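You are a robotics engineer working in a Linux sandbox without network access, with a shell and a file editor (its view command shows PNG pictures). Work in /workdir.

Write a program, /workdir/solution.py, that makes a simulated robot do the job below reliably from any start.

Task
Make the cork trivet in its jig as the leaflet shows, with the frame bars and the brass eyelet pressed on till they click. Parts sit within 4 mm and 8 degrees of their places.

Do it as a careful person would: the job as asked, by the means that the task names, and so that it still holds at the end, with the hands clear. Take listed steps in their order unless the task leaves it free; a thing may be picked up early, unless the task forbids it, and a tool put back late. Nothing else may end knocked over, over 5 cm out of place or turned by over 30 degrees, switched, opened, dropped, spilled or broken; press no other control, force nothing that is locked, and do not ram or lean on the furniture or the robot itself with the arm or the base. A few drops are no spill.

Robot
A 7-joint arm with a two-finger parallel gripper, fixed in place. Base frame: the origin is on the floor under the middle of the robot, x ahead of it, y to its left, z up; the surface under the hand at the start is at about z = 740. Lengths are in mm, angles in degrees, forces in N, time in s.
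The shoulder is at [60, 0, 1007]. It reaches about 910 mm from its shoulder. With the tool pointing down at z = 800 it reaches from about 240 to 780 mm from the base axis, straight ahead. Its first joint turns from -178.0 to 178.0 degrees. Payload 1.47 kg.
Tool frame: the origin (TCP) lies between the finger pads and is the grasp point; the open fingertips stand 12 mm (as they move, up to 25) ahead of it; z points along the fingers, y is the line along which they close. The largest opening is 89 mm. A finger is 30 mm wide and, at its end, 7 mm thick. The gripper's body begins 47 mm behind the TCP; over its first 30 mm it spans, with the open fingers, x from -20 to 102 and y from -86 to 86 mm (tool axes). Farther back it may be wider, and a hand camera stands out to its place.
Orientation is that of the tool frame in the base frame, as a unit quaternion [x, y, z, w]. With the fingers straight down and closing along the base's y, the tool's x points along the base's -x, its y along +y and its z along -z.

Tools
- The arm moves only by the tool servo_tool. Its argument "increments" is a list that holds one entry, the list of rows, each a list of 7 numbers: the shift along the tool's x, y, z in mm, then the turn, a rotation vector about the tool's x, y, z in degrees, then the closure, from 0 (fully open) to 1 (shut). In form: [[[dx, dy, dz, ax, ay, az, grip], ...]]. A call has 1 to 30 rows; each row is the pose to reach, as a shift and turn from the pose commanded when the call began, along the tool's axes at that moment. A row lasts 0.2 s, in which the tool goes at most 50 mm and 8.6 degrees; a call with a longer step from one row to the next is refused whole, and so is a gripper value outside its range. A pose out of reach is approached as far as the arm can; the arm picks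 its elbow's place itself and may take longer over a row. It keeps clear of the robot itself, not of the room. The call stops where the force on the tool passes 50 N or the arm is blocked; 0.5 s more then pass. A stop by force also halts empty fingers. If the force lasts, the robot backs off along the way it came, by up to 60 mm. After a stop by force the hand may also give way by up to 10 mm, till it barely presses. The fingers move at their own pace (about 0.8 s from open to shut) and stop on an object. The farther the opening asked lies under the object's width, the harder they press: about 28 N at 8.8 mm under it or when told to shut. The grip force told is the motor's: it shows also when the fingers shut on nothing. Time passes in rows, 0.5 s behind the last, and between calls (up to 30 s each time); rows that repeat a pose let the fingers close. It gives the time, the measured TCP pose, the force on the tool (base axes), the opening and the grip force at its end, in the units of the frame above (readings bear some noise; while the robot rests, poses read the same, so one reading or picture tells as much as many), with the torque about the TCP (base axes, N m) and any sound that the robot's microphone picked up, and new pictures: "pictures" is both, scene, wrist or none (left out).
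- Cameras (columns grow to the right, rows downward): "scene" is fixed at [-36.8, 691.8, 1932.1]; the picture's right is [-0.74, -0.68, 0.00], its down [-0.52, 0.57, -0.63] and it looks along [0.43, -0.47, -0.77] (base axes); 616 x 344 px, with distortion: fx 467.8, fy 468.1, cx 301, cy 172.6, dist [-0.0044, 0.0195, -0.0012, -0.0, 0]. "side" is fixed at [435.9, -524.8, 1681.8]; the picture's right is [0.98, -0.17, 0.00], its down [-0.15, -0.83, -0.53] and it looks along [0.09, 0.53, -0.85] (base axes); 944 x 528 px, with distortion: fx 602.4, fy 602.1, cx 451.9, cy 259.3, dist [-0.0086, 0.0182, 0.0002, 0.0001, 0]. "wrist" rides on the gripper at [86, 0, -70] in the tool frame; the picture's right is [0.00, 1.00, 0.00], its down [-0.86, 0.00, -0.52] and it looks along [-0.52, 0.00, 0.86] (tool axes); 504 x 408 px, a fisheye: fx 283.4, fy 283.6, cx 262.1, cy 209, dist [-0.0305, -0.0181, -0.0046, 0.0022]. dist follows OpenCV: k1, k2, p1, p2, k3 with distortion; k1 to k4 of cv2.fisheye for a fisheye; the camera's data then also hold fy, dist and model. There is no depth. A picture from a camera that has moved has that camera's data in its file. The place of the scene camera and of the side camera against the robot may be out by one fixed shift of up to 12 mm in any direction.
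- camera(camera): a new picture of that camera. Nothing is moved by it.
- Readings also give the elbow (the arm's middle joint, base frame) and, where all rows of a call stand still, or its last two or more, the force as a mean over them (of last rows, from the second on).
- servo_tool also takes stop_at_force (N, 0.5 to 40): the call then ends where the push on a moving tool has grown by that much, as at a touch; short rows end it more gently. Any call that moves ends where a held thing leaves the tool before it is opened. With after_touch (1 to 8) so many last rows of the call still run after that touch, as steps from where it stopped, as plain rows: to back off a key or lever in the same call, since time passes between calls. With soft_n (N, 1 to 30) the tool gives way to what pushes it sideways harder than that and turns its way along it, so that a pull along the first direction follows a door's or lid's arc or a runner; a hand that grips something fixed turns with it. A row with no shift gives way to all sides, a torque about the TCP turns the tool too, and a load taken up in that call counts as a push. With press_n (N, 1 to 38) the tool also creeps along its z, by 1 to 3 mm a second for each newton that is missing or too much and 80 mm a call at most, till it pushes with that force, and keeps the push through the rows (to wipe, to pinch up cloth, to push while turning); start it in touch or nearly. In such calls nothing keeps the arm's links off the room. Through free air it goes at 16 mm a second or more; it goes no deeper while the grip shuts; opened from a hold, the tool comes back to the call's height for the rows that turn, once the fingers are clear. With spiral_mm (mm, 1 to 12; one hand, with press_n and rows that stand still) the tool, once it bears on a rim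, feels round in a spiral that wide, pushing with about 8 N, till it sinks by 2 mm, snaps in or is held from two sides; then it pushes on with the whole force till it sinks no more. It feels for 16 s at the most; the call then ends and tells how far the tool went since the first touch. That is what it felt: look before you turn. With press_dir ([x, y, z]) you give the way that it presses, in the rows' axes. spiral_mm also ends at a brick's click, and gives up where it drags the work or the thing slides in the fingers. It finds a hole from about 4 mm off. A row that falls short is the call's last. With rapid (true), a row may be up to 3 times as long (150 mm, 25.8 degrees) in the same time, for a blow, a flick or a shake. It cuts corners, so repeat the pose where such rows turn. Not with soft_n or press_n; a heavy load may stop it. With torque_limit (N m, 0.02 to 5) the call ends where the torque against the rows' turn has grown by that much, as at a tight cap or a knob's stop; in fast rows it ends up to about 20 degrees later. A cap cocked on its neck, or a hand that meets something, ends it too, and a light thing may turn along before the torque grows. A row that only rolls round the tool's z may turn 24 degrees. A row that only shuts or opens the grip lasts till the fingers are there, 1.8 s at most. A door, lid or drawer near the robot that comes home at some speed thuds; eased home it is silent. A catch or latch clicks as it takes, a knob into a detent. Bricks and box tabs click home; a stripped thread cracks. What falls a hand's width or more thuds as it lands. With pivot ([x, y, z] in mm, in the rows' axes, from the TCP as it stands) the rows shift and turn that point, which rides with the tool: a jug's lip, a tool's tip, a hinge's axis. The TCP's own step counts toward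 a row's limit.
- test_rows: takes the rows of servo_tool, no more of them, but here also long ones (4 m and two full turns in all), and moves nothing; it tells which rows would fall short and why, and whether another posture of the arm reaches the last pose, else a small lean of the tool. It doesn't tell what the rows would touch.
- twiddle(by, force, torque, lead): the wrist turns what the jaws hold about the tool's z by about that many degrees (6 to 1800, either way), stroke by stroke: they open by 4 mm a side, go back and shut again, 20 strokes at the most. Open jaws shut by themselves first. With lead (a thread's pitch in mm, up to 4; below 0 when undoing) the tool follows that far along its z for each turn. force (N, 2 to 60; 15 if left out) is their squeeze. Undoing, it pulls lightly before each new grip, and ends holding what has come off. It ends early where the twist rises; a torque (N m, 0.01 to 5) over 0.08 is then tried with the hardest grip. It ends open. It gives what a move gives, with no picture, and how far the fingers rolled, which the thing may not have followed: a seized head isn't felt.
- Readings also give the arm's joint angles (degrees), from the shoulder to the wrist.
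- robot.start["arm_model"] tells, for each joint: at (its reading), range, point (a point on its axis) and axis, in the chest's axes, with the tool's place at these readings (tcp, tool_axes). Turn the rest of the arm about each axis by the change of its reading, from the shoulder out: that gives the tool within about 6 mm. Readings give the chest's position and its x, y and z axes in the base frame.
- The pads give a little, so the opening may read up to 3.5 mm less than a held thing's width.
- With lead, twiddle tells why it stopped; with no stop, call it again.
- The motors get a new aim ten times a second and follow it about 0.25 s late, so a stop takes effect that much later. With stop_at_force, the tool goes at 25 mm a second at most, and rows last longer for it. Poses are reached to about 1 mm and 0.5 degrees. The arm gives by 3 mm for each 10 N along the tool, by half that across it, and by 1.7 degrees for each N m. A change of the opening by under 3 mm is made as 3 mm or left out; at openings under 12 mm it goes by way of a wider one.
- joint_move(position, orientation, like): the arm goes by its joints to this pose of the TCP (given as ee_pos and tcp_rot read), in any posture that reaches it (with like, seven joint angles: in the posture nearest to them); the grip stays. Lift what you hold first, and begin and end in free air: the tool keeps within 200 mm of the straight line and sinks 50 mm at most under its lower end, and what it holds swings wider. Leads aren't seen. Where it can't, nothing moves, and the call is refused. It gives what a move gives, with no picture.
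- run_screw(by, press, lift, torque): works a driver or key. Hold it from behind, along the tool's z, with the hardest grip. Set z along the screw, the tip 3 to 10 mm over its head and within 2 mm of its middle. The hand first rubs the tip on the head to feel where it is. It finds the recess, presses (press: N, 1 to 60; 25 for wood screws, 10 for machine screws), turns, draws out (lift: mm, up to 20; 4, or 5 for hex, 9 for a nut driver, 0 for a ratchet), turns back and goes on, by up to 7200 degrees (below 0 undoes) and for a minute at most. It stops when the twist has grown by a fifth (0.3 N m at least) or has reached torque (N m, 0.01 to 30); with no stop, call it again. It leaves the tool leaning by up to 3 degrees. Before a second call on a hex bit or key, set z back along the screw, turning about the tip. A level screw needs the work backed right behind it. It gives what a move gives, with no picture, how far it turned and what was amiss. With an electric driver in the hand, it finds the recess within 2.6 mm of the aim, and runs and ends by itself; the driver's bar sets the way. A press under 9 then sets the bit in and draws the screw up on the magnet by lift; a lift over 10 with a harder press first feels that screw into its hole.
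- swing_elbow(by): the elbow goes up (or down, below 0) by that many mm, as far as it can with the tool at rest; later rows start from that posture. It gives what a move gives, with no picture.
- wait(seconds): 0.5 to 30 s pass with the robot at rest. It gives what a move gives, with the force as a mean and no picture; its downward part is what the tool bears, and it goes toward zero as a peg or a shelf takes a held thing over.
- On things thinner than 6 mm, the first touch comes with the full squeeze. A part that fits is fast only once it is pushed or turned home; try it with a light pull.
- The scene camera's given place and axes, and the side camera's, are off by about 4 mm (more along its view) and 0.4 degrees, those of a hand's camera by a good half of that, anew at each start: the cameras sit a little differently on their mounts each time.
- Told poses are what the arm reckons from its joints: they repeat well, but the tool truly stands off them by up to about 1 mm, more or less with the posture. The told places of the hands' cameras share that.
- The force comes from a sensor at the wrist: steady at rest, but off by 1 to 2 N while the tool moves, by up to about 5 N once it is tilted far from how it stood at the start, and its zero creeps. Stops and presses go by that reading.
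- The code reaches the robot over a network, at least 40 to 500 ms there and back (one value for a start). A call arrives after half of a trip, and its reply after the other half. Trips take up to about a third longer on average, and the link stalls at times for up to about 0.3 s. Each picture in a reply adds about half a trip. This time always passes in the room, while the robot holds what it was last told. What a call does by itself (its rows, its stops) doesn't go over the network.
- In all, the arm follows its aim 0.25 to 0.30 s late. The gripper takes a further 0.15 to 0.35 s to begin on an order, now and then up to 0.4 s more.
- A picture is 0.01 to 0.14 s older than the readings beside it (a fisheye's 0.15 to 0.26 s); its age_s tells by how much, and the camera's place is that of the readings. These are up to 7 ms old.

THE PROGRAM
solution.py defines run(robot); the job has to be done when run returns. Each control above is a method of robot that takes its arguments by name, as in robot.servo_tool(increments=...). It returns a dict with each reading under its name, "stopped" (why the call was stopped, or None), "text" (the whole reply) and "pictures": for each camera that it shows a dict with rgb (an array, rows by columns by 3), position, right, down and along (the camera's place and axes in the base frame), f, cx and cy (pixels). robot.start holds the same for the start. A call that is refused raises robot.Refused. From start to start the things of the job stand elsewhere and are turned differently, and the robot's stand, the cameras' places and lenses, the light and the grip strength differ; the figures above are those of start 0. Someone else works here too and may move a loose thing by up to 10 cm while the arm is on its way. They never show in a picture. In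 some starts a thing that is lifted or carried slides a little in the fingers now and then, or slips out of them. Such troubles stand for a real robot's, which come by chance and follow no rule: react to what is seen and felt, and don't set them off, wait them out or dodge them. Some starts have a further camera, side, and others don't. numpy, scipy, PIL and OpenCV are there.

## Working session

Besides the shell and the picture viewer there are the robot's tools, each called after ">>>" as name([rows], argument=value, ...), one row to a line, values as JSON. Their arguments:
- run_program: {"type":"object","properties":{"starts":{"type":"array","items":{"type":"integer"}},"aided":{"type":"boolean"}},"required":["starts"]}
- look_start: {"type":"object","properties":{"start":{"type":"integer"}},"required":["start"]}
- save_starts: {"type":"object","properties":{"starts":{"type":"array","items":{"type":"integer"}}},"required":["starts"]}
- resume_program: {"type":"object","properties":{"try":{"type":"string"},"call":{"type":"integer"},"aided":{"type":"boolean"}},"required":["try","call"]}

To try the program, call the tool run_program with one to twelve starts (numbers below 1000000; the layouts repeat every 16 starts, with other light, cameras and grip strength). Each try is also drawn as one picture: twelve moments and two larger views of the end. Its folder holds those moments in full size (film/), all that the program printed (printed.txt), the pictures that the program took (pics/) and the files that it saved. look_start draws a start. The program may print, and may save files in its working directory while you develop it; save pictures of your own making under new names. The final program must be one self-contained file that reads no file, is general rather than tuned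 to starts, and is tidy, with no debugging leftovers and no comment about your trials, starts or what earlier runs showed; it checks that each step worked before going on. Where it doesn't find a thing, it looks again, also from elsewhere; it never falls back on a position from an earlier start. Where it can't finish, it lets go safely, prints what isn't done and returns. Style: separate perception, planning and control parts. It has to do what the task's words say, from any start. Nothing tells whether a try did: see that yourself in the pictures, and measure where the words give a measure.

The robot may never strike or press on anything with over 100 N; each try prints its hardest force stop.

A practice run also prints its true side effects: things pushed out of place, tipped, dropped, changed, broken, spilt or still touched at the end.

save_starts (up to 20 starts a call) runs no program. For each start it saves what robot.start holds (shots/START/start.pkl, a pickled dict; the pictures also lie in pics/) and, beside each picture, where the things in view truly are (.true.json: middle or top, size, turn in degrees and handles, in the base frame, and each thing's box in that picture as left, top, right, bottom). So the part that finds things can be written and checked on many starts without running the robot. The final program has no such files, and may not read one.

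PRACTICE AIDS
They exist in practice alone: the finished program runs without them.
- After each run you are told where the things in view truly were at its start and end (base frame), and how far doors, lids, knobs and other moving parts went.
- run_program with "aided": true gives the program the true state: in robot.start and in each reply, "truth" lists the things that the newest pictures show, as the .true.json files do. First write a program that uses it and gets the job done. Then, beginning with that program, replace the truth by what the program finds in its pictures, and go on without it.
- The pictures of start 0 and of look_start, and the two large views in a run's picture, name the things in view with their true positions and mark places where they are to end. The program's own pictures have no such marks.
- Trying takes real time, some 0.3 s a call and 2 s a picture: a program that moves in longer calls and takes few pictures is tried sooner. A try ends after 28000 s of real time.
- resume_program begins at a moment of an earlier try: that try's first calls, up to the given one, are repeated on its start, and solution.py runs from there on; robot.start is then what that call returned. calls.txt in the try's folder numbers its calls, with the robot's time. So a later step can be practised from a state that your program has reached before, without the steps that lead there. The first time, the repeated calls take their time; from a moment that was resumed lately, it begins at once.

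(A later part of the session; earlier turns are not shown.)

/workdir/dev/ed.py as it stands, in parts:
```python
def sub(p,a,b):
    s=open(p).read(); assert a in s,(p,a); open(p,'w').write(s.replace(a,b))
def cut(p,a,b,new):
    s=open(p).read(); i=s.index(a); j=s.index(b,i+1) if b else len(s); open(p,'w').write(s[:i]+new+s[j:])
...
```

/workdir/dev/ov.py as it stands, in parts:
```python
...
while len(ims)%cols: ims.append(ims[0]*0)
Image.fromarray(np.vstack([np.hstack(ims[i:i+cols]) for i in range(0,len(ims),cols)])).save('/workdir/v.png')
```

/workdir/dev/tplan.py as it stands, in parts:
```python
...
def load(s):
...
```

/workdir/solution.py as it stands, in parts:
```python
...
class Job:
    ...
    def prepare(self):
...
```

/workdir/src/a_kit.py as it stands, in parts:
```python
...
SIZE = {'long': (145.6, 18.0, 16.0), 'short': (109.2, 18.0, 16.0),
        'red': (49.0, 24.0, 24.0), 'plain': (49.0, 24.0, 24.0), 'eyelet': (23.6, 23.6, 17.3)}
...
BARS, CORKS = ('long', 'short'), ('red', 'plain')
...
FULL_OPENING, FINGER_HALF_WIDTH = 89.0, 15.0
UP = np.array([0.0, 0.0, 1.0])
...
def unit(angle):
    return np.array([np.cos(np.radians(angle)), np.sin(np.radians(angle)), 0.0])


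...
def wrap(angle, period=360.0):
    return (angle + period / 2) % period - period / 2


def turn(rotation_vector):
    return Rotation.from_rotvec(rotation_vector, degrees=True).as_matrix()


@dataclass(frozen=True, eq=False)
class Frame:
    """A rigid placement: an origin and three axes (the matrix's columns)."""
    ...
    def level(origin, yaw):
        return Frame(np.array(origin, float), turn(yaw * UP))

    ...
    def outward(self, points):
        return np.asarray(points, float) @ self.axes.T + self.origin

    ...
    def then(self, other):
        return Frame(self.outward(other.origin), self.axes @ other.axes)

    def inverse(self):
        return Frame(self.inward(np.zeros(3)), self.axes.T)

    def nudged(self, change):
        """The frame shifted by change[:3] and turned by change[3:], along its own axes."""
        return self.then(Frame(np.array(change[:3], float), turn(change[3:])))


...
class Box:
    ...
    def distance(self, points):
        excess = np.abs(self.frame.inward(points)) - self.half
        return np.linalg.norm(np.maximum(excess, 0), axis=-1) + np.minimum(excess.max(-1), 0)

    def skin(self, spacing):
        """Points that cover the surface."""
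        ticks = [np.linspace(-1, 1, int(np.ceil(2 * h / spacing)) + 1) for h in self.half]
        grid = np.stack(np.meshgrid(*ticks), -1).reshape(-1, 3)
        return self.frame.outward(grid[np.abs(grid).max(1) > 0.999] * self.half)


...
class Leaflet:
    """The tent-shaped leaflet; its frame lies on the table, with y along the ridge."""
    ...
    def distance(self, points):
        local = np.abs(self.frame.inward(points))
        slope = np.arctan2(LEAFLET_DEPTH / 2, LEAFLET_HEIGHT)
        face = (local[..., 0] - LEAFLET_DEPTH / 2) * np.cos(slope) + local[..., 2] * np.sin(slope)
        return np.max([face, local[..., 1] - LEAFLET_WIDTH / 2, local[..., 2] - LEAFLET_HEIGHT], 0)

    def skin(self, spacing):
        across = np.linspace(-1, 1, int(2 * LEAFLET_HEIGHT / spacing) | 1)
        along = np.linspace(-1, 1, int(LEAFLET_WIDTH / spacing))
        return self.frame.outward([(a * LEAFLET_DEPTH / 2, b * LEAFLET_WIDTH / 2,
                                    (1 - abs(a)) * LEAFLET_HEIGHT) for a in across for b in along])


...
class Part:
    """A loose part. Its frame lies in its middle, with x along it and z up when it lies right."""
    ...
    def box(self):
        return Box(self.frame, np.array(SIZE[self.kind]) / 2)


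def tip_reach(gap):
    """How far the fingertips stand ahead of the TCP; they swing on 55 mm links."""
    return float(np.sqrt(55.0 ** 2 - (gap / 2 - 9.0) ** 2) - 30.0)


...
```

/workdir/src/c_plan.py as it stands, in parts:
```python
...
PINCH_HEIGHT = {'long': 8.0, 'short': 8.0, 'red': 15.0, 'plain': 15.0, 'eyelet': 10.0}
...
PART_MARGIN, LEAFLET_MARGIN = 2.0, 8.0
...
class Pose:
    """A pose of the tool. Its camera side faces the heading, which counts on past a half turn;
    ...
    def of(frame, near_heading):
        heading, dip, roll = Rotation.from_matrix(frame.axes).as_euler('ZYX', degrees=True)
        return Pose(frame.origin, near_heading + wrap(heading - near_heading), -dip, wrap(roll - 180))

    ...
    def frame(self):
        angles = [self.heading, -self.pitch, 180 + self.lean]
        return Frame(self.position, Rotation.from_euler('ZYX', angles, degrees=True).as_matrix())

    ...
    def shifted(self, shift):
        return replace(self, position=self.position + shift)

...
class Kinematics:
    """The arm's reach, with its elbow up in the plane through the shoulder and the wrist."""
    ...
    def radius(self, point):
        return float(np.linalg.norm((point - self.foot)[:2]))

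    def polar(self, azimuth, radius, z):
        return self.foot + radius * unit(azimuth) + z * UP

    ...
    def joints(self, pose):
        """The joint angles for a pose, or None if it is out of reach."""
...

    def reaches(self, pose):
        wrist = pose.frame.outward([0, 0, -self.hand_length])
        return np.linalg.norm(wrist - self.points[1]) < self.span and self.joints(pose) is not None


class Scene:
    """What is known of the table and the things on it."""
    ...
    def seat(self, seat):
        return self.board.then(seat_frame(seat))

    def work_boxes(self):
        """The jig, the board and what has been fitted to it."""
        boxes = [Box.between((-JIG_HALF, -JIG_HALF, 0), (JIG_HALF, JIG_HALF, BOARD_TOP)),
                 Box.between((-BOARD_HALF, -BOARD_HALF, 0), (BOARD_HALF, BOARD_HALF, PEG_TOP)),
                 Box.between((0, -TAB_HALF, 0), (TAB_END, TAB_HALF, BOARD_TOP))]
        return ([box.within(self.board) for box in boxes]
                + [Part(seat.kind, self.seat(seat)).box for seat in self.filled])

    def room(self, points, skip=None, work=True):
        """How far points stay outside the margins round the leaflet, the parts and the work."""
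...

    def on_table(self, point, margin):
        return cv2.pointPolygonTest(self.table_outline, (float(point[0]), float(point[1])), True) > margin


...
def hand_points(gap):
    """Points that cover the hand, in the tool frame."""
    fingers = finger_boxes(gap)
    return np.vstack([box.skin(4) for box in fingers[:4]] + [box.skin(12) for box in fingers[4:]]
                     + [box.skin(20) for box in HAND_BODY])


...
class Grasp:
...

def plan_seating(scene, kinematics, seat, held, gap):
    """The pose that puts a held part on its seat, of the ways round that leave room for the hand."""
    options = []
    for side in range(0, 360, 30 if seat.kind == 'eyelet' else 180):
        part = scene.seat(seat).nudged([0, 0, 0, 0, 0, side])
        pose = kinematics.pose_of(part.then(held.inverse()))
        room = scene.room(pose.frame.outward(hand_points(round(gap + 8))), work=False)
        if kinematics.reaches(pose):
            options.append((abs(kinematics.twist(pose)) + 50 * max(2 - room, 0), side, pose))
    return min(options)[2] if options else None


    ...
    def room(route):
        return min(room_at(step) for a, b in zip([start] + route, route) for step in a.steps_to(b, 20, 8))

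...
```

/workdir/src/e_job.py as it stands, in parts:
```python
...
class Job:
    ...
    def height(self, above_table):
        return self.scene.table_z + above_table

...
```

```bash
cd /workdir && cat src/e_job.py dev/debug.py dev/lg.sh dev/ed.py dev/tplan.py
```

```text
# ======================================================================================
# The job
# ======================================================================================

class Setback(Exception):
    """A step went wrong in a way that a fresh look and a new attempt may put right."""


class Stuck(Exception):
    """The job cannot be carried on."""


# Stations of the survey: azimuth from the board, radius and pitch, ring by ring.
SURVEY_HEIGHT = 310.0
SURVEY_RINGS = (((-36, 560, 31), (0, 560, 31), (36, 560, 31), (20, 430, 20), (-20, 430, 20)),
                ((-18, 640, 31), (18, 640, 31), (55, 500, 25), (0, 400, 10), (-55, 500, 25)),
                ((-70, 620, 31), (-30, 720, 31), (30, 720, 31), (70, 620, 31)))
ATTEMPTS = 8
TOUCH = 4.0
# Where a part is rubbed to, ahead and aside, when it rests on the rim of its seat.
SEARCH = ((1.3, 0), (-1.3, 0), (0, 1.6), (0, -1.6), (2.4, 0), (-2.4, 0), (-1.5, 2), (2, 2), (2, -2), (-2, -2), (0, 0))


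class Job:
    def __init__(self, robot):
        self.kinematics = Kinematics(robot.start)
        self.arm = Arm(robot, self.kinematics)
        self.scene = Scene()
        self.mount, self.table_tint = np.zeros(6), None
        self.load = None  # the part in the hand, with its frame told in the tool frame

    # ---- moving and looking ----------------------------------------------------------

    def height(self, above_table):
        return self.scene.table_z + above_table

    def hand_and_load(self):
        points = hand_points(round(max(self.arm.gap, FULL_OPENING * (1 - self.arm.closure))))
        return np.vstack([points, self.load.box.skin(8)]) if self.load else points

    def raised(self, pose):
        """The pose at the height at which the hand and its load pass over everything."""
        lowest = pose.frame.outward(self.hand_and_load())[:, 2].min()
        return pose.shifted((self.height(CARRY_LIFT if self.load else HOVER_TIPS) - lowest) * UP)

    def go(self, waypoints, picture=False):
        if not self.arm.move(waypoints, picture):
            raise Setback('a move was cut short')

    def travel(self, goal, picture=False):
        """Rises, goes by a way that keeps off the leaflet, and comes down to a pose."""
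        start, end = (pose.at_height(max(pose.position[2], self.raised(pose).position[2]))
                      for pose in (self.arm.aim, goal))
        route = plan_route(self.scene, self.kinematics, start, end, self.hand_and_load())
        self.go([start] + route + [goal], picture)

    def look_from(self, pose):
        self.travel(pose, picture=True)
        view = View(self.arm.reply['pictures']['wrist'], self.arm.tool, self.arm.gap, self.mount, self.table_tint)
        if self.table_tint is None:
            self.table_tint = view.table_tint
        return view

    def look_down(self, azimuth, radius, pitch):
        self.arm.prepare_gap(FULL_OPENING)
        return self.look_from(Pose(self.kinematics.polar(azimuth, radius, self.height(SURVEY_HEIGHT)), azimuth, pitch))

    def touch_height(self, spot, highest, lowest):
        """Feels with shut fingers for the height of what is at a spot; None if nothing is."""
        arm = self.arm
        z = self.height(highest) + tip_reach(0)
        self.go([arm.aim.at_height(z), Pose(np.r_[spot[:2], z], arm.aim.heading)])
        arm.shut()
        if arm.gap > 3:
            raise Setback('something stands between the fingers')
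        if arm.feel_down(self.height(lowest) + tip_reach(0), TOUCH):
            return None
        return arm.tips_z - self.scene.table_z

    # ---- getting to know the table ---------------------------------------------------

    def overhead(self, views, height):
        middle = self.kinematics.polar(np.mean([self.kinematics.azimuth(view.tool.origin) for view in views]), 560, 0)
        return Overhead(views, middle, 620, self.height(height))

    def find_the_work(self):
        """Turns from side to side until the board is in view."""
        arm, scene = self.arm, self.scene
        azimuth = self.kinematics.azimuth(arm.aim.position)
        ready = self.kinematics.polar(azimuth, 400, max(arm.aim.position[2], self.height(SURVEY_HEIGHT + 50)))
        self.go([replace(arm.aim, position=ready)])
        arm.take_posture(Pose(ready, azimuth))
        for radius, offset in itertools.product((560, 440), (0, -35, 35, -70, 70, -105, 105)):
            overhead = self.overhead([self.look_down(azimuth / 2 + offset, radius, 31)], BOARD_TOP)
            scene.table_outline = find_table(overhead)
            if scene.table_outline is not None:
                scene.board = find_board(overhead, scene.table_outline, scene.table_z)
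                if scene.board:
                    return
        raise Stuck('the board is nowhere to be seen')

    def calibrate(self):
        """Feels the board's height, and fits the board and the camera's mount to close views."""
        scene = self.scene
        outward = scene.board.yaw + min((90, -90), key=lambda side: abs(wrap(
            scene.board.yaw + side - self.kinematics.azimuth(scene.board.origin))))
        outward = self.kinematics.pose_of(Pose(scene.board.origin, outward).frame).heading
        views = []
        for ahead, aside, height, twist in ((-70, 0, 150, 0), (-10, 64, 90, 0), (-64, 0, 80, 90),
                                            (0, 0, 110, -90), (-10, -64, 70, 0)):
            spot = scene.board.origin + ahead * unit(outward) + aside * unit(outward + 90)
            views.append(self.look_from(Pose(spot + height * UP, outward + twist)))
        fit = measure_board(views, scene.board, [], ON_TABLE, (4, 4, 4, 1, 1, 1), (14, 8, 4, 2, 1.5))
        tab = fit.frame.outward([TAB_HOLE - 16, 0, 0])
        self.travel(self.raised(Pose(tab, outward)))
        top = self.touch_height(tab, BOARD_TOP + 25, BOARD_TOP - 15)
        if top is None:
            raise Setback('the tab is not where it was seen')
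        scene.table_z += top - BOARD_TOP
        board = Frame.level([*fit.frame.origin[:2], scene.table_z], fit.frame.yaw)
        again = measure_board([view.remounted(fit.mount) for view in views], board, [], ON_TABLE,
                              (4, 4, 4, 1, 1, 1), (6, 3, 2, 1.5))
        if again.support < 0.7:
            raise Setback('the board is not made out')
        scene.board = again.frame
        self.mount = self.mount + fit.mount + again.mount
        return fit.mount + again.mount

    def wanted(self):
        return collections.Counter(seat.kind for seat in SEATS if seat not in self.scene.filled)

    def survey_ring(self, ring):
        azimuth = self.kinematics.azimuth(self.scene.board.origin)
        return [self.look_down(azimuth + offset, radius, pitch) for offset, radius, pitch in ring]

    def read_table(self, views):
        scene = self.scene
        overhead = self.overhead(views, 0)
        scene.table_outline = find_table(overhead)
        scene.leaflet = find_leaflet(overhead, scene.table_outline, scene.table_z,
                                     self.kinematics.foot[:2]) or scene.leaflet

    def survey(self, views=()):
        """Looks over the table, from more and more places, until all loose parts are found."""
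        scene, views = self.scene, list(views)
        for ring in SURVEY_RINGS:
            if not views or ring is not SURVEY_RINGS[0]:
                views += self.survey_ring(ring)
            self.read_table(views)
            blinds = scene.work_boxes()[1:] + [scene.leaflet] * (scene.leaflet is not None)
            overhead = self.overhead([view.without(blinds) for view in views], 11)
            scene.parts = find_parts(overhead, scene.table_outline, scene.board, ring is SURVEY_RINGS[0])
            if not self.wanted() - collections.Counter(part.kind for part in scene.parts):
                return

    def prepare(self):
        self.find_the_work()
        views = self.survey_ring(SURVEY_RINGS[0])
        self.read_table(views)
        self.scene.board = find_board(self.overhead(views, BOARD_TOP), self.scene.table_outline,
                                      self.scene.table_z) or self.scene.board
        change = self.calibrate()
        self.survey([view.remounted(change) for view in views])

    # ---- taking a part ---------------------------------------------------------------

    def choose(self, kind):
        """The part of a kind that is plainest to take, and its grasp."""
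        options = [(part, plan_grasp(self.scene, self.kinematics, part))
                   for part in self.scene.parts if part.kind == kind]
        options = [(part, grasp) for part, grasp in options if grasp]
        if not options:
            raise Setback(f'no {NAME[kind]} lies where it can be taken')
        return min(options, key=lambda option: (not option[1].fit_to_seat, np.linalg.norm(
            option[0].frame.origin - self.scene.board.origin)))

    def look_closely(self, part, grasp):
        """Measures a part from over its grasp, and plans the grasp anew."""
        self.arm.prepare_gap(max(grasp.opening, 60))
        view = self.look_from(self.raised(grasp.pose))
        fit = measure_part(view, part)
        if fit.support < 0.75:
            raise Setback(f'the {NAME[part.kind]} is not where it was seen')
        part.frame = fit.frame
        grasp = plan_grasp(self.scene, self.kinematics, part)
        if grasp is None:
            raise Setback(f'the {NAME[part.kind]} cannot be taken')
        return grasp

    def pick(self, part, grasp):
        arm = self.arm
        arm.prepare_gap(grasp.opening)
        self.travel(grasp.pose.shifted(32 * UP))
        if not arm.feel_down(grasp.pose.position[2], TOUCH + 2):
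            raise Setback('the fingers met something on the way down')
        arm.shut()
        slack = arm.tool.inverse().then(grasp.pose.frame).origin * (1, 0, 1)
        if not arm.holds(grasp.width):
            raise Setback(f'the {NAME[part.kind]} is not between the fingers')
        self.scene.parts.remove(part)
        self.load = Part(part.kind, Frame(grasp.held.origin + slack, grasp.held.axes))

    def set_down(self, grasp):
        """Lays the held part on a free spot within easy reach."""
        arm = self.arm
        pose = plan_set_down(self.scene, self.kinematics, self.load.kind, grasp)
        if pose is None:
            raise Stuck('there is no free spot on the table')
        if grasp.pose.pitch:
            self.travel(self.raised(replace(grasp.pose, heading=self.kinematics.azimuth(grasp.pose.position))))
        self.travel(self.raised(pose))
        arm.feel_down(pose.position[2] - 1, TOUCH)
        laid = arm.tool.then(self.load.frame)
        part = Part(self.load.kind, Frame.level([*laid.origin[:2], self.height(SIZE[self.load.kind][2] / 2)], laid.yaw))
        arm.open_to(grasp.width + 14)
        self.load = None
        self.scene.parts.append(part)
        self.travel(self.raised(replace(pose, pitch=0)))
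        return part

    def take(self, kind):
        """Gets a part into the hand so that it can go to its seat."""
        part, grasp = self.choose(kind)
        for _ in range(4):
            grasp = self.look_closely(part, grasp)
            self.pick(part, grasp)
            if grasp.fit_to_seat:
                return grasp
            part = self.set_down(grasp)
            grasp = plan_grasp(self.scene, self.kinematics, part) or grasp
        raise Setback(f'the {NAME[kind]} gives no good grip')

    # ---- fitting a part --------------------------------------------------------------

    def line_up(self, seat, grasp):
        """Measures the held part and the board in one picture; gives the pose that seats it."""
        scene = self.scene
        pose = plan_seating(scene, self.kinematics, seat, self.load.frame, grasp.width)
        if pose is None:
            raise Stuck(f'the seat of the {NAME[seat.kind]} is out of reach')
        view = self.look_from(self.raised(pose))
        expected = Part(seat.kind, view.tool.then(self.load.frame))
        fit = measure_held(view, expected)
        held = view.tool.inverse().then(fit.frame)
        self.load = Part(seat.kind, held)
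        board = measure_board([view.without([Part(seat.kind, fit.frame).box])], scene.board, scene.filled,
                              (1.5, 1.5, FIXED, FIXED, FIXED, 1))
        if board.support > 0.6:
            scene.board = board.frame
        return Pose.of(seating_frame(scene.seat(seat), seat.kind, held, pose), pose.heading)

    def insert(self, seat, seated):
        """Lowers the held part into its seat as far as the fingers can go, and lets go."""
        arm, kind = self.arm, seat.kind
        underside = seat.top - SIZE[kind][2]
        self.go([seated.shifted((ENTRY[kind] + 4 - underside) * UP)])
        goal = max(seated.position[2] + 3, self.height(LOWEST_TIPS[kind]) + tip_reach(arm.gap))
        along, across = seated.frame.axes.T[:2]
        for ahead, aside in SEARCH:
            if arm.feel_down(goal, 2 * TOUCH) or arm.pose.position[2] < goal + 3:
                break
            arm.rub_to(seated.position + ahead * along + aside * across)
        else:
            raise Setback(f'the {NAME[kind]} does not go into its seat')
        arm.open_to(arm.gap + (6 if kind in CORKS else 9))
        self.load = None

    def make_fast(self, seat, clicks):
        """Checks by touch that the part lies in its seat, and presses it home if it is to click."""
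        arm, name = self.arm, NAME[seat.kind]
        top = self.touch_height(self.scene.seat(seat).origin, seat.top + 16, seat.top - 4)
        if top is None or top > seat.top + (2 if seat.kind in CORKS else 4):
            raise Setback(f'the {name} does not lie in its seat')
        if seat.kind not in CORKS and arm.clicks == clicks and not arm.press():
            raise Setback(f'the {name} does not click')

    def fill(self, seat):
        grasp = self.take(seat.kind)
        clicks = self.arm.clicks
        self.insert(seat, self.line_up(seat, grasp))
        self.make_fast(seat, clicks)
        self.scene.filled.append(seat)

    def withdraw(self):
        self.travel(Pose(self.kinematics.polar(self.kinematics.azimuth(self.scene.board.origin), 430,
                                               self.height(SURVEY_HEIGHT)), self.kinematics.azimuth(self.scene.board.origin)))


def run(robot):
    job = Job(robot)
    job.prepare()
    for seat in SEATS:
        for _ in range(3):
            try:
                job.fill(seat)
                break
            except Setback as setback:
                print('SETBACK', seat, setback)
                if job.load or job.arm.tips_z < job.height(40) and np.linalg.norm((job.arm.tool.origin - job.scene.board.origin)[:2]) < 120:
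                    job.go([job.raised(job.arm.aim)], True)
                    return
                job.survey()
        else:
            return
    job.withdraw()


# ---- development logging ----
import pickle as _pk, sys as _sys, traceback as _tb
_LOG=[]; _TXT=[]; _FITS=[]
def _say(*a): _TXT.append(' '.join(str(x) for x in a))
class _Proxy:
    def __init__(s,r): s._r=r; s.start=r.start; s.Refused=r.Refused; s.n=0
    def __getattr__(s,name):
        fn=getattr(s._r,name)
        def call(**kw):
            f=_sys._getframe(1); names=[]
            while f:
                if f.f_code.co_name not in ('_servo','move','go','run','_run0','<module>','call') and 'self' in f.f_locals and type(f.f_locals['self']).__name__ in('Arm','Job'): names.append(f.f_code.co_name)
                f=f.f_back
            r=fn(**kw); s.n+=1; tag='<'.join(names[:3])
            P=Pose.of(Frame(np.array(r['ee_pos']),Rotation.from_quat(r['tcp_rot']).as_matrix()),0)
            _say(f"{s.n:3d} t{r['time_s']:6.1f} {tag:34s}",r['ee_pos'],P.angles.round(1).tolist(),'F',r['force'],'g',r['finger_gap'],'J',[round(r['joint angles'][i]) for i in (2,4,5,6)],'PIC' if r.get('pictures') else '',r.get('heard') or '',(r['stopped'] or '')[:110])
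            if kw.get('spiral_mm'): _say('     ',r['text'][-400:].replace('\n',' | '))
            _LOG.append((s.n,tag,r)); return r
        return call
_align0=align
def align(views,outline_from,frame,spread,reaches,mount_spread=(FIXED,)*6):
    fit=_align0(views,outline_from,frame,spread,reaches,mount_spread)
    d=frame.inverse().then(fit.frame); f=_sys._getframe(1); who=f.f_code.co_name+'<'+f.f_back.f_code.co_name
    _say('      FIT',who,getattr(f.f_locals.get('part'),'kind',''),'d',d.origin.round(2).tolist(),Rotation.from_matrix(d.axes).as_rotvec(degrees=True).round(2).tolist(),'sup',round(fit.support,2),'at',fit.frame.origin.round(1).tolist(),round(fit.frame.yaw,1),fit.mount.round(2).tolist() if fit.mount.any() else '')
    e=outline_from(frame.inward(views[-1].camera.origin)).arrays()[0]
    _FITS.append(dict(n=_LOG[-1][0] if _LOG else 0,who=who,kind=getattr(f.f_locals.get('part'),'kind',''),px=views[-1].remounted(fit.mount).project(fit.frame.outward(e)),agree=fit.agreeing,start=(frame.origin,frame.axes),end=(fit.frame.origin,fit.frame.axes),cam=(views[-1].camera.origin,views[-1].camera.axes),support=fit.support))
    return fit
_find0=find_parts
def find_parts(*a,**k):
    P=_find0(*a,**k); _say('      PARTS',[(p.kind,*p.frame.origin[:2].round().astype(int).tolist(),round(p.frame.yaw)) for p in P]); return P
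_sb0=Setback.__init__
def _sb(self,*a): _sb0(self,*a); _say('   !!! SETBACK',*a)
Setback.__init__=_sb
_run0=run
def run(robot):
    try: _run0(_Proxy(robot))
    except Exception: print(_tb.format_exc()[-900:]); _say(_tb.format_exc())
    finally:
        open('log.txt','w').write('\n'.join(_TXT)+'\n'); _pk.dump((_LOG,_FITS,robot.start),open('log.pkl','wb'))
#!/bin/sh
# usage: lg.sh run [grep pattern]
grep -E "${2:-.}" /workdir/runs/$1*/log.txt | sed 's/[ ]\+/ /g; s/, /,/g; s/stopped in row \([0-9]*\): the force on the tool changed.*/TOUCH\1/' | cut -c1-${3:-200}
def sub(p,a,b):
    s=open(p).read(); assert a in s,(p,a); open(p,'w').write(s.replace(a,b))
def cut(p,a,b,new):
    s=open(p).read(); i=s.index(a); j=s.index(b,i+1) if b else len(s); open(p,'w').write(s[:i]+new+s[j:])
K,S,P,C,J=(f'/workdir/src/{n}.py' for n in ('a_kit','b_see','c_plan','d_control','e_job'))
import pickle,time,json,glob,sys
exec(''.join(open(f'src/{n}.py').read() for n in ('a_kit','b_see','c_plan')))
KN={'long':'long','short':'short','red':'red','plain':'plain','brass':'eyelet'}
def load(s):
    T={}
    for f in glob.glob(f'/workdir/shots/{s}/pics/*.true.json'):
        for t in json.load(open(f))['things']: T[(t['name'],tuple(t['centre']))]=t
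    S=Scene()
    for t in T.values():
        k=t['name'].split()[0]
        if k in KN: S.parts.append(Part(KN[k],Frame.level([*t['centre'][:2],740+SIZE[KN[k]][2]/2],t['yaw']+(90 if k=='short' else 0))))
        elif 'board' in t['name']: S.board=Frame.level(np.array([*t['centre'][:2],740])-28.5*unit(t['yaw']),t['yaw'])
        elif 'leaf' in t['name']: S.leaflet=Leaflet(Frame.level([*t['centre'][:2],740],t['yaw']+90))
    S.table_outline=np.array([[-1000,-1500],[1500,-1500],[1500,1500],[-1000,1500]],np.float32)
    return S,Kinematics(pickle.load(open(f'shots/{s}/start.pkl','rb')))
if __name__=='__main__':
  for s in range(16):
    S,K=load(s)
    if s==0: print(K.hand_length,K.span,K.points.round())
    if S.board is None: print(s,'no board'); continue
    print(s,len(S.parts),S.leaflet is not None)
    for p in S.parts:
        t0=time.time(); g=plan_grasp(S,K,p)
        if g is None: print('   NONE',p.kind,K.radius(p.frame.origin)); continue
        if not g.fit_to_seat:
            keep=S.parts; S.parts=[q for q in keep if q is not p]
            d=plan_set_down(S,K,p.kind,g); S.parts=keep
            print('   ',p.kind,'r',round(K.radius(p.frame.origin)),'tw',round(K.twist(g.pose)),'pitch',g.pose.pitch,'open',g.opening,g.width,'skew',round(wrap(g.pose.heading-p.frame.yaw,90)),g.held.origin.round(),'->',d and (round(K.radius(d.position)),round(np.linalg.norm(d.position-g.pose.position))),round(time.time()-t0,1))
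        elif abs(K.twist(g.pose))>100 or g.opening-g.width<15: print('      direct',p.kind,round(K.twist(g.pose)),g.opening)
```

```bash
cd /workdir && python3 dev/tplan.py 2>&1 | head -120; ls runs; ls runs/010_start35 
```

```text
246.75889809730822 724.8073119468144 [[  60.   -0. 1007.]
 [  60.   -0. 1007.]
 [  20.   27. 1296.]
 [  60.   -6. 1305.]
 [ 332. -228. 1322.]
 [ 332. -228. 1322.]
 [ 391. -276. 1225.]]
0 no board
1 13 False
    red r 759 tw 33 pitch 10 open 67 49.0 skew 0 [-1.  0. 19.] -> (677, 136) 0.0
    red r 751 tw 3 pitch 10 open 67 49.0 skew 0 [-1. -0. 19.] -> (537, 219) 0.1
    plain r 812 tw 15 pitch 25 open 67 49.0 skew 0 [-4. -0. 19.] -> (675, 186) 0.0
2 13 False
    red r 727 tw 34 pitch 5 open 67 49.0 skew 0 [-0.  0. 19.] -> (679, 48) 0.0
    plain r 770 tw 23 pitch 15 open 67 49.0 skew 0 [-1.  0. 19.] -> (656, 130) 0.0
3 13 False
    red r 749 tw -19 pitch 10 open 67 49.0 skew 0 [-1. -0. 19.] -> (537, 214) 0.1
    plain r 828 tw 14 pitch 30 open 67 49.0 skew 0 [-6.  0. 18.] -> (536, 291) 0.1
    short r 732 tw 64 pitch 5 open 45 18.0 skew -30 [-0.  0. 25.] -> (678, 230) 0.1
4 no board
5 13 True
    red r 714 tw -83 pitch 0 open 42 24.0 skew 0 [ 0.  0. 21.] -> (600, 114) 0.1
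    plain r 764 tw 13 pitch 10 open 67 49.0 skew 0 [-1.  0. 19.] -> (617, 153) 0.0
    long r 767 tw 11 pitch 10 open 36 18.0 skew 0 [ 7. -0. 27.] -> (669, 96) 0.0
6 no board
7 13 False
    long r 825 tw -14 pitch 25 open 36 18.0 skew 0 [-1.  0. 27.] -> (670, 145) 0.0
8 no board
9 13 False
    long r 794 tw 36 pitch 25 open 56 18.0 skew -30 [-8.  0. 23.] -> (678, 119) 0.1
      direct short -43 30
10 13 False
11 13 False
    plain r 732 tw -26 pitch 5 open 67 49.0 skew 0 [-0.  0. 19.] -> (679, 161) 0.1
    long r 850 tw -5 pitch 35 open 36 18.0 skew 0 [-4. -0. 27.] -> (668, 171) 0.1
    long r 732 tw 64 pitch 5 open 45 18.0 skew -15 [-0.  0. 25.] -> (678, 142) 0.1
12 13 False
    red r 738 tw 4 pitch 5 open 67 49.0 skew 0 [-0.  0. 19.] -> (639, 98) 0.0
    long r 752 tw -22 pitch 10 open 36 18.0 skew 0 [-1. -0. 25.] -> (677, 195) 0.1
    long r 784 tw 44 pitch 25 open 56 18.0 skew -30 [-8.  0. 23.] -> (678, 107) 0.1
13 13 False
    red r 779 tw 8 pitch 15 open 67 49.0 skew 0 [-1.  0. 19.] -> (556, 250) 0.1
    plain r 863 tw 10 pitch 45 open 67 49.0 skew 0 [-9.  0. 17.] -> (675, 280) 0.1
    short r 839 tw -24 pitch 35 open 45 18.0 skew 15 [-11.   0.  23.] -> (676, 170) 0.1
14 13 False
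    red r 759 tw 19 pitch 10 open 67 49.0 skew 0 [-1. -0. 19.] -> (577, 266) 0.1
    plain r 737 tw 3 pitch 5 open 67 49.0 skew 0 [-0.  0. 19.] -> (679, 144) 0.0
    short r 745 tw 51 pitch 10 open 56 18.0 skew -30 [-1.  0. 25.] -> (677, 222) 0.1
15 13 False
    red r 729 tw -19 pitch 5 open 67 49.0 skew 0 [-0.  0. 19.] -> (679, 192) 0.1
    plain r 755 tw 6 pitch 10 open 67 49.0 skew 0 [-1. -0. 19.] -> (677, 118) 0.0
    long r 749 tw 23 pitch 0 open 36 18.0 skew 0 [29. -0. 25.] -> (651, 119) 0.0
002_start13
003_start2
004_start2
005_start2
006_start16
006_start19
006_start20
006_start22
006_start24
006_start25
006_start28
006_start29
007_start2
008_start2
009_start2
010_start32
010_start33
010_start35
010_start36
010_start37
010_start38
010_start39
010_start40
calls.txt
film
film.png
log.pkl
log.txt
pics
printed.txt
solution.py
```

View /workdir/start0/pics/000_side.png

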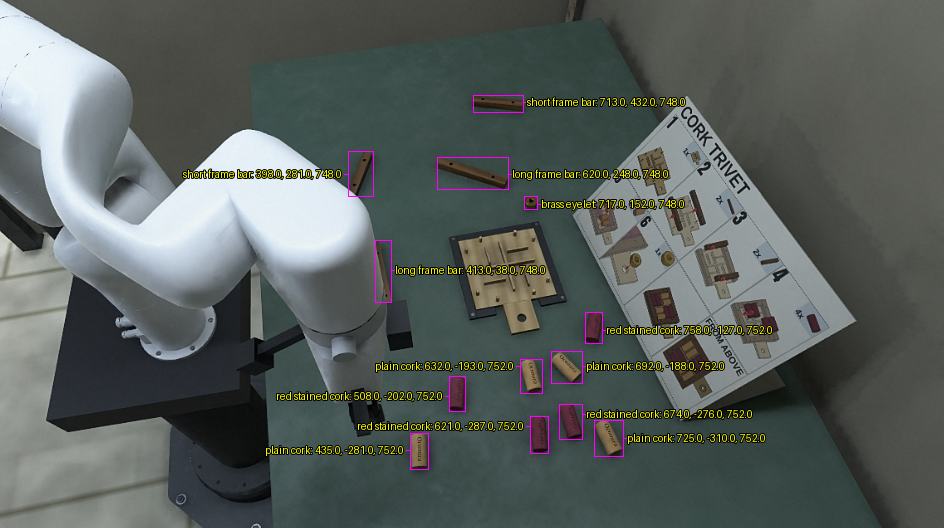

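```bash
cd /workdir && cat > dev/scenes.py <<'EOF'
# replays logged runs up to the end of prepare() and stores the scenes
import pickle,sys,glob,os,re
out=pickle.load(open('dev/scenes.pkl','rb')) if os.path.exists('dev/scenes.pkl') else {}
for d in sys.argv[1:]:
    src=open(d+'/solution.py').read().split('# ---- development logging')[0]
    G={'__name__':'__main__'}; exec(src,G)
    LOG,FITS,start=pickle.load(open(d+'/log.pkl','rb'))
    class R:
        def __init__(s): s.start=start; s.i=0
        def __getattr__(s,n):
            def f(**k): s.i+=1; return LOG[s.i-1][2]
            return f
    job=G['Job'](R()); job.prepare(); S=job.scene
    n=int(re.search(r'start(\d+)',d).group(1))
    fr=lambda f:(*f.origin.tolist(),f.yaw)
    out[n%16]=dict(z=S.table_z,outline=S.table_outline,board=fr(S.board),leaflet=fr(S.leaflet.frame),parts=[(p.kind,fr(p.frame)) for p in S.parts],start={k:v for k,v in start.items() if k!='pictures'})
    print(n%16,len(S.parts),[round(v) for v in fr(S.board)],[round(v) for v in fr(S.leaflet.frame)])
pickle.dump(out,open('dev/scenes.pkl','wb'))
EOF
python3 dev/scenes.py runs/009_start2 runs/010_start*; sh dev/lg.sh 010_start33 '.' 220 | tail -14; echo; sh dev/lg.sh 010_start39 '.' 220 | tail -10; grep -c 'shut<pick' runs/010_start3[39]/log.txt
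```

```text
2 13 [636, -18, 740, -88] [900, -114, 740, -4]
0 13 [638, 20, 740, -88] [915, -79, 740, 8]
1 13 [658, -113, 739, -98] [922, -226, 739, -3]
3 13 [651, 113, 740, -86] [923, 233, 740, 1]
4 13 [671, -137, 740, -102] [945, -166, 740, -11]
5 13 [641, 19, 739, -89] [891, 14, 739, 2]
6 13 [653, 152, 742, -77] [949, 157, 742, 18]
7 13 [626, -25, 740, -96] [866, -174, 740, -5]
8 13 [649, -107, 740, -92] [907, -137, 740, -9]
 15 t 54.4 travel<calibrate<prepare [645.4,-201.2,818.3] [-8.0,0.1,0.1] F [0.3,0.2,-0.2] g 88.7 J [-12,9,54,-16] 
 16 t 55.8 touch_height<calibrate<prepare [646.0,-201.2,798.3] [-8.0,-0.0,0.1] F [0.1,0.1,-0.3] g 88.7 J [-12,10,52,-17] 
 17 t 58.5 shut<touch_height<calibrate [646.0,-201.2,798.4] [-7.9,-0.0,0.1] F [0.1,0.1,-0.3] g 0.0 J [-12,10,52,-17] 
 18 t 61.4 feel_down<touch_height<calibrate [645.9,-200.8,772.7] [-7.9,-0.0,0.1] F [0.1,0.1,0.5] g 0.0 J [-11,10,49,-17] TOUCH10
 FIT measure_board<calibrate d [-0.0,-0.0,0.0] [0.0,0.0,0.0] sup 0.97 at [657.7,-113.0,739.4] -97.8 [0.0,-0.28,0.48,0.0,0.0,-0.0]
 PARTS [('long',681,56,156),('long',423,-32,44),('short',727,240,48),('short',629,280,52),('plain',713,-480,68),('red',747,-302,68),('plain',595,-356,124),('plain',593,-280,76),('red',659,-464,88),('plain',395,-342,72),(
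 19 t 68.4 travel<look_from<look_closely [681.3,55.9,825.8] [-23.9,0.1,-0.3] F [0.2,0.2,-0.2] g 60.3 J [-11,8,56,25] PIC 
 FIT measure_part<look_closely long d [0.29,1.06,0.0] [0.0,0.0,0.7] sup 1.0 at [680.2,55.1,747.4] 156.7 
 20 t 70.0 travel<pick<take [680.4,55.5,804.2] [-23.4,0.1,0.1] F [0.1,0.0,0.3] g 36.5 J [-10,8,52,24] 
 21 t 73.4 feel_down<pick<take [680.0,55.1,771.2] [-23.4,0.1,0.1] F [0.2,0.2,0.0] g 36.5 J [-10,9,49,23] 
 22 t 75.2 shut<pick<take [680.1,55.2,772.7] [-23.4,0.1,0.1] F [0.0,0.1,0.2] g 18.0 J [-10,9,49,23] 
 23 t 76.9 travel<look_from<line_up [684.5,37.3,817.6] [-30.9,0.0,-0.1] F [-0.1,-0.2,-0.1] g 0.0 J [-12,9,55,29] PIC stopped in row 5: the held thing left the tool; the commanded pose is now the measured one
 !!! SETBACK a move was cut short
 24 t 78.3 [684.6,37.2,817.7] [-30.9,0.1,-0.1] F [0.1,0.3,-0.1] g 0.0 J [-12,9,55,29] PIC 

166 t 443.8 shut<touch_height<make_fast [594.5,-64.8,812.8] [-95.8,0.2,0.0] F [0.8,0.0,-0.7] g 0.0 J [-14,8,44,83] 
167 t 446.7 feel_down<touch_height<make_fast [594.5,-64.8,796.8] [-95.8,0.2,-0.2] F [0.9,0.2,-0.4] g 0.0 J [-14,9,42,83] TOUCH10
168 t 451.4 travel<look_from<look_closely [687.2,-355.5,823.8] [177.9,0.2,0.1] F [0.7,0.0,-0.7] g 67.6 J [-25,24,84,148] PIC 
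 FIT measure_part<look_closely plain d [-1.73,1.02,0.0] [0.0,0.0,-1.4] sup 1.0 at [686.5,-357.4,751.9] 86.6 
169 t 453.6 travel<pick<take [686.5,-357.9,809.6] [176.8,0.1,0.1] F [0.5,0.0,-0.4] g 67.6 J [-23,22,80,148] 
170 t 457.2 feel_down<pick<take [686.5,-357.9,777.9] [176.8,0.1,0.1] F [0.5,-0.3,-0.5] g 67.6 J [-23,23,76,148] 
171 t 459.7 shut<pick<take [686.5,-357.6,777.9] [176.6,0.1,0.0] F [0.5,0.2,-0.7] g 48.7 J [-23,23,76,148] 
172 t 464.1 travel<look_from<line_up [653.9,-239.3,824.1] [-84.7,0.0,0.2] F [0.6,0.2,-0.5] g 29.3 J [-10,8,57,58] stopped in row 18: the held thing left the tool; the commanded pose is now the measured one
 !!! SETBACK a move was cut short
173 t 465.5 [653.9,-239.3,823.1] [-84.7,0.0,0.2] F [0.6,0.1,-0.6] g 0.0 J [-10,8,57,58] PIC 
runs/010_start33/log.txt:1
runs/010_start39/log.txt:13
```

```bash
cd /workdir && cat > /tmp/e.py <<'EOF'
exec(open('/workdir/dev/ed.py').read())
cut(P,"@dataclass(frozen=True, eq=False)\nclass Grasp:","def plan_seating",'''Style = collections.namedtuple('Style', 'side skew offset pitch lean')


@dataclass(frozen=True, eq=False)
class Grasp:
    pose: Pose
    pitch: float       # the tool's pitch at which the held part is level
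    opening: float     # the fingers' gap on the way down
    width: float       # the gap that holding the part gives
    held: Frame        # the part in the tool frame, once the fingers have squared it
    fit_to_seat: bool  # whether the part can go to its seat as it is held


def pinch_frame(spot, top, low, width, heading, pitch):
    """The tool frame that centres the pads on a spot of the table, their lowest corner at a height."""
    rise, tilt = (top - low) / 2, np.radians(pitch)
    pad_back = -rise * np.tan(tilt)
    pad_front = min(rise / max(np.tan(tilt), 1e-6), pad_back + 2 * FINGER_HALF_WIDTH / np.cos(tilt))
    corner = spot + low * UP - (pad_back + pad_front) / 2 * unit(heading)
    axes = Pose(corner, heading, pitch).frame.axes
    return Frame(corner - axes @ (-FINGER_HALF_WIDTH, 0, tip_reach(width)), axes)


def grasp_styles(kind):
    """Ways to take a lying part: the hand's turn against it, by quarters and askew, the offset
    along it, and the hand's pitch and lean."""
    if kind in BARS:
        reach = SIZE[kind][0] / 2 - FINGER_HALF_WIDTH
        ways = itertools.product((0, 180), (0, 15, -15, 30, -30, 45, -45),
                                 (0, 8, -8, reach / 2, -reach / 2, reach - 8, 8 - reach))
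    elif kind in CORKS:
        ways = [*itertools.product((90, 270), (0, 8, -8, 15, -15), [0]),
                *itertools.product((0, 180), (0, 12, -12, 24, -24, 36, -36), [0])]
    else:
        ways = itertools.product(range(0, 360, 15), [0], [0])
    return [Style(*way, pitch, lean) for way in ways for pitch in range(0, 56, 5)
            for lean in (0, 7, -7, 14, -14, 21, -21)]


def is_plain(kind, style):
    """Whether a style holds a part so that it can go straight to its seat."""
    return not (style.pitch or style.lean or style.skew or abs(style.offset) > 8
                or (kind in CORKS and style.side % 180 == 0))


def work_out_grasp(scene, kinematics, part, style, heading):
    """The grasp of a style, or None if it is out of reach or leaves no room for the hand."""
    length, thickness, top = SIZE[part.kind]
    by_ends = part.kind in CORKS and style.side % 180 == 90
    width, breadth = (length, thickness) if by_ends else (thickness, 2 * FINGER_HALF_WIDTH)
    skew, slant = np.radians(abs(style.skew)), np.sin(np.radians(abs(style.lean)))
    span = width / np.cos(skew) + breadth * np.tan(skew)
    plain = is_plain(part.kind, style)
    low = PINCH_HEIGHT[part.kind] if plain else max(3.5, 8 - style.pitch / 5, 2.5 + (span / 2 + 14) * slant)
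    if low + slant * width / 2 > top - 5:
        return None
    spot = part.frame.outward([style.offset, 0, 0]) * (1, 1, 0) + scene.table_z * UP
    upright = pinch_frame(spot, top, low, width, heading, style.pitch)
    tool = upright.turned_about(spot + top / 2 * UP, style.lean * unit(heading))
    pose = Pose.of(tool, heading)
    if not kinematics.in_range(tool):
        return None
    swept = [Part(part.kind, part.frame.turned_about(spot, share * style.skew * UP)) for share in (0.5, 1)]
    for spare in (14 if style.lean else 18, 11, 7):
        opening = round(span + spare)
        if opening <= FULL_OPENING and scene.has_room(tool.outward(hand_points(opening)), part):
            if style.skew and min(scene.room(step.box.skin(6), part) for step in swept) < -PART_MARGIN:
                return None
            held = upright.inverse().then(swept[-1].frame)
            return Grasp(pose, style.pitch, opening, width, held, plain) if kinematics.reaches(pose) else None
    return None


def plan_grasp(scene, kinematics, part, only_plain=False):
    """The simplest grasp that the arm reaches with room for the hand, or None."""
    azimuth, yaw = kinematics.azimuth(part.frame.origin), part.frame.yaw
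    options = []
    for style in grasp_styles(part.kind):
        twist, plain = wrap(yaw + style.side + style.skew - azimuth), is_plain(part.kind, style)
        if (plain or not only_plain) and abs(twist) < (170 if style.pitch < 15 else 80):
            cost = (100 * (not plain) + style.pitch * (1 + abs(twist) / 40) + 2 * abs(style.lean)
                    + 0.8 * abs(style.skew) + 0.4 * abs(style.offset) + 0.03 * abs(twist))
            options.append((cost, style, azimuth + twist))
    grasps = (work_out_grasp(scene, kinematics, part, style, heading) for _, style, heading in sorted(options))
    return next(filter(None, grasps), None)


def plan_set_down(scene, kinematics, load, pitch, width, near):
    """The pose that lays a held part on a free spot in easy reach, near a point; or None."""
    spots = [kinematics.polar(kinematics.azimuth(scene.board.origin) + offset, radius, scene.table_z)
             for offset in range(-60, 61, 3) for radius in range(400, 681, 20)]
    spots.sort(key=lambda spot: np.linalg.norm(spot - near))
    for spare, spot in itertools.product((22, 8), spots):
        if not scene.on_table(spot, 90):
            continue
        pose = Pose(np.zeros(3), kinematics.azimuth(spot), pitch)
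        pose = pose.shifted(spot + SIZE[load.kind][2] / 2 * UP - pose.frame.outward(load.frame.origin))
        laid = Part(load.kind, pose.frame.then(load.frame))
        if (scene.room(laid.box.skin(10)) > spare
                and scene.room(pose.frame.outward(hand_points(round(width + 16)))) > spare / 2
                and kinematics.reaches(pose) and plan_grasp(scene, kinematics, laid, only_plain=True)):
            return pose
    return None


''')
sub(P,'''    def reaches(self, pose):
        wrist = pose.frame.outward([0, 0, -self.hand_length])
        return np.linalg.norm(wrist - self.points[1]) < self.span and self.joints(pose) is not None
''','''    def in_range(self, tool):
        """A quick test that rules out most tool frames that are too far away."""
        return np.linalg.norm(tool.outward([0, 0, -self.hand_length]) - self.points[1]) < self.span

    def reaches(self, pose):
        return self.in_range(pose.frame) and self.joints(pose) is not None
''')
sub(P,'''    def on_table(self''','''    def has_room(self, points, skip=None):
        return self.room(points[::16], skip) > 0 and self.room(points, skip) > 0

    def on_table(self''')
sub(K,'''    def nudged(self''','''    def turned_about(self, point, rotation_vector):
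        rotation = turn(rotation_vector)
        return Frame(point + rotation @ (self.origin - point), rotation @ self.axes)

    def nudged(self''')
EOF
python3 /tmp/e.py
cat > dev/tplan.py <<'EOF'
import pickle,time,json,glob,sys
exec(''.join(open(f'/workdir/src/{n}.py').read() for n in ('a_kit','b_see','c_plan')))
SC=pickle.load(open('/workdir/dev/scenes.pkl','rb'))
def load(s):
    d=SC[s]; S=Scene(); S.table_z=d['z']; S.table_outline=d['outline']; F=lambda v:Frame.level(v[:3],v[3])
    S.board=F(d['board']); S.leaflet=Leaflet(F(d['leaflet'])); S.parts=[Part(k,F(v)) for k,v in d['parts']]
    return S,Kinematics(d['start'])
def show(S,K,p):
    t0=time.time(); g=plan_grasp(S,K,p); r=round(K.radius(p.frame.origin)); dl=round(S.leaflet.distance(p.box.skin(10)).min())
    if g is None: print('   NONE',p.kind,r,'leaf',dl,round(time.time()-t0,1)); return
    if not g.fit_to_seat:
        keep=S.parts; S.parts=[q for q in keep if q is not p]
        d=plan_set_down(S,K,Part(p.kind,g.held),g.pitch,g.width,g.pose.position); S.parts=keep
        print('   ',p.kind,'r',r,'leaf',dl,'tw',round(K.twist(g.pose)),'p/l',round(g.pose.pitch),round(g.pose.lean),'open',g.opening,g.width,'skew',round(wrap(g.pose.heading-p.frame.yaw,90)),g.held.origin.round(),'J',K.joints(g.pose)[[3,4,5,6]].round(),'->',d and round(np.linalg.norm(d.position-g.pose.position)),round(time.time()-t0,1))
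    elif abs(K.twist(g.pose))>100 or g.opening-g.width<15: print('      direct',p.kind,r,'leaf',dl,round(K.twist(g.pose)),g.opening)
if __name__=='__main__':
  for s in (map(int,sys.argv[1:]) if sys.argv[1:] else sorted(SC)):
    S,K=load(s); print(s)
    for p in S.parts: show(S,K,p)
EOF
python3 dev/tplan.py
```

```text
0
    short r 783 leaf 295 tw -50 p/l 0 14 open 32 18.0 skew 0 [20.  0. 25.] J [34. 11. 61. 44.] -> 105 0.1
    plain r 734 leaf 103 tw 35 p/l 5 0 open 67 49.0 skew 0 [-0.  0. 19.] J [ 43.   3.  65. -37.] -> 124 0.1
      direct red 709 leaf 41 168 67
1
    plain r 811 leaf 77 tw 14 p/l 25 0 open 67 49.0 skew 0 [-4.  0. 19.] J [ 44.  10.  40. -22.] -> 186 0.1
    red r 751 leaf 53 tw 2 p/l 10 0 open 67 49.0 skew 0 [-1. -0. 19.] J [51.  0. 54. -2.] -> 218 0.1
    red r 758 leaf 135 tw 36 p/l 10 0 open 67 49.0 skew 0 [-1.  0. 19.] J [ 34.   7.  64. -40.] -> 135 0.1
2
    plain r 770 leaf 17 tw -67 p/l 0 14 open 38 24.0 skew 0 [ 0.  0. 22.] J [45.  7. 53. 62.] -> 201 0.1
    red r 727 leaf 26 tw -57 p/l 5 0 open 35 24.0 skew 0 [-0.  0. 21.] J [44. -5. 66. 60.] -> 49 0.0
3
    short r 732 leaf 30 tw -86 p/l 0 7 open 32 18.0 skew 0 [ 0.  0. 25.] J [55.  1. 56. 85.] -> 228 0.1
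    plain r 829 leaf 48 tw 2 p/l 30 8 open 56 49.0 skew -4 [-8.  0. 21.] J [ 38.  16.  37. -16.] -> 299 0.3
    red r 751 leaf 36 tw -19 p/l 10 0 open 67 49.0 skew 0 [-1.  0. 19.] J [49. -4. 56. 22.] -> 225 0.1
4
    long r 726 leaf 121 tw 70 p/l 0 0 open 36 18.0 skew 0 [29.  0. 25.] J [ 43.  -0.  69. -70.] -> 66 0.1
      direct short 606 leaf 142 -14 25
    plain r 853 leaf 80 tw -7 p/l 40 0 open 75 49.0 skew 15 [-8.  0. 17.] J [ 43. -13.  20.  18.] -> 273 0.2
    red r 758 leaf 46 tw 27 p/l 15 0 open 67 49.0 skew 0 [-1.  0. 19.] J [ 55.   9.  48. -34.] -> 201 0.1
5
    long r 769 leaf 76 tw 14 p/l 10 0 open 36 18.0 skew 0 [ 7.  0. 27.] J [ 40.   3.  60. -16.] -> 98 0.1
    plain r 766 leaf 75 tw 21 p/l 15 0 open 67 49.0 skew 0 [-1.  0. 19.] J [ 51.   8.  49. -27.] -> 154 0.1
      direct red 715 leaf 43 -165 67
6
    long r 726 leaf 54 tw 88 p/l 0 -7 open 29 18.0 skew 0 [ 0.  0. 25.] J [ 59.  -0.  54. -87.] -> 303 0.2
    short r 746 leaf 57 tw 83 p/l 0 -7 open 32 18.0 skew 0 [ 0.  0. 25.] J [ 45.  -1.  61. -83.] -> 126 0.1
    plain r 804 leaf 53 tw 14 p/l 20 0 open 75 49.0 skew -15 [-1.  0. 19.] J [ 34.   7.  50. -19.] -> 204 0.1
    red r 744 leaf 62 tw 8 p/l 10 0 open 67 49.0 skew 0 [-1. -0. 19.] J [55.  2. 52. -9.] -> 160 0.1
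7
    long r 825 leaf 302 tw -12 p/l 25 0 open 36 18.0 skew 0 [-1.  0. 27.] J [36. -8. 44. 17.] -> 145 0.1
      direct plain 721 leaf 50 -152 67
      direct red 697 leaf 42 -167 67
8
    plain r 825 leaf 104 tw 21 p/l 30 0 open 75 49.0 skew -15 [-6.  0. 18.] J [ 39.  18.  38. -34.] -> 146 0.1
    red r 766 leaf 101 tw 53 p/l 0 -14 open 63 49.0 skew 0 [ 0.  0. 23.] J [ 43. -10.  57. -46.] -> 82 0.1
    red r 747 leaf 25 tw -76 p/l 0 7 open 38 24.0 skew 0 [ 0.  0. 21.] J [42.  2. 62. 75.] -> 112 0.1
```

```bash
cd /workdir && cat > /tmp/d.py <<'EOF'
exec(open('/workdir/dev/tplan.py').read().split("if __name__")[0])
img=np.full((3*330,3*440,3),255,np.uint8)
for i,s in enumerate(sorted(SC)):
    S,K=load(s); ox,oy=(i%3)*440,(i//3)*330
    def px(p): p=np.asarray(p); return np.stack([ox+220-p[...,1]*0.33,oy+380-p[...,0]*0.33],-1).round().astype(np.int32)
    def box(b,c): cv2.fillConvexPoly(img,cv2.convexHull(px(b.skin(40))),c)
    cv2.polylines(img,[px(S.table_outline)],True,(0,150,0))
    box(S.leaflet,(200,200,200))
    for b in S.work_boxes(): box(b,(120,200,230))
    for p in S.parts: box(p.box,{'red':(0,0,200),'plain':(0,170,220),'eyelet':(200,0,200)}.get(p.kind,(30,60,100)))
    cv2.polylines(img,[px([K.polar(a,715,0) for a in range(-60,61,5)])],False,(255,0,0))
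    cv2.putText(img,str(s),(ox+5,oy+20),0,.6,(0,0,0))
cv2.imwrite('/workdir/v.png',img)
EOF
python3 /tmp/d.py
```

```text
(no output)
```

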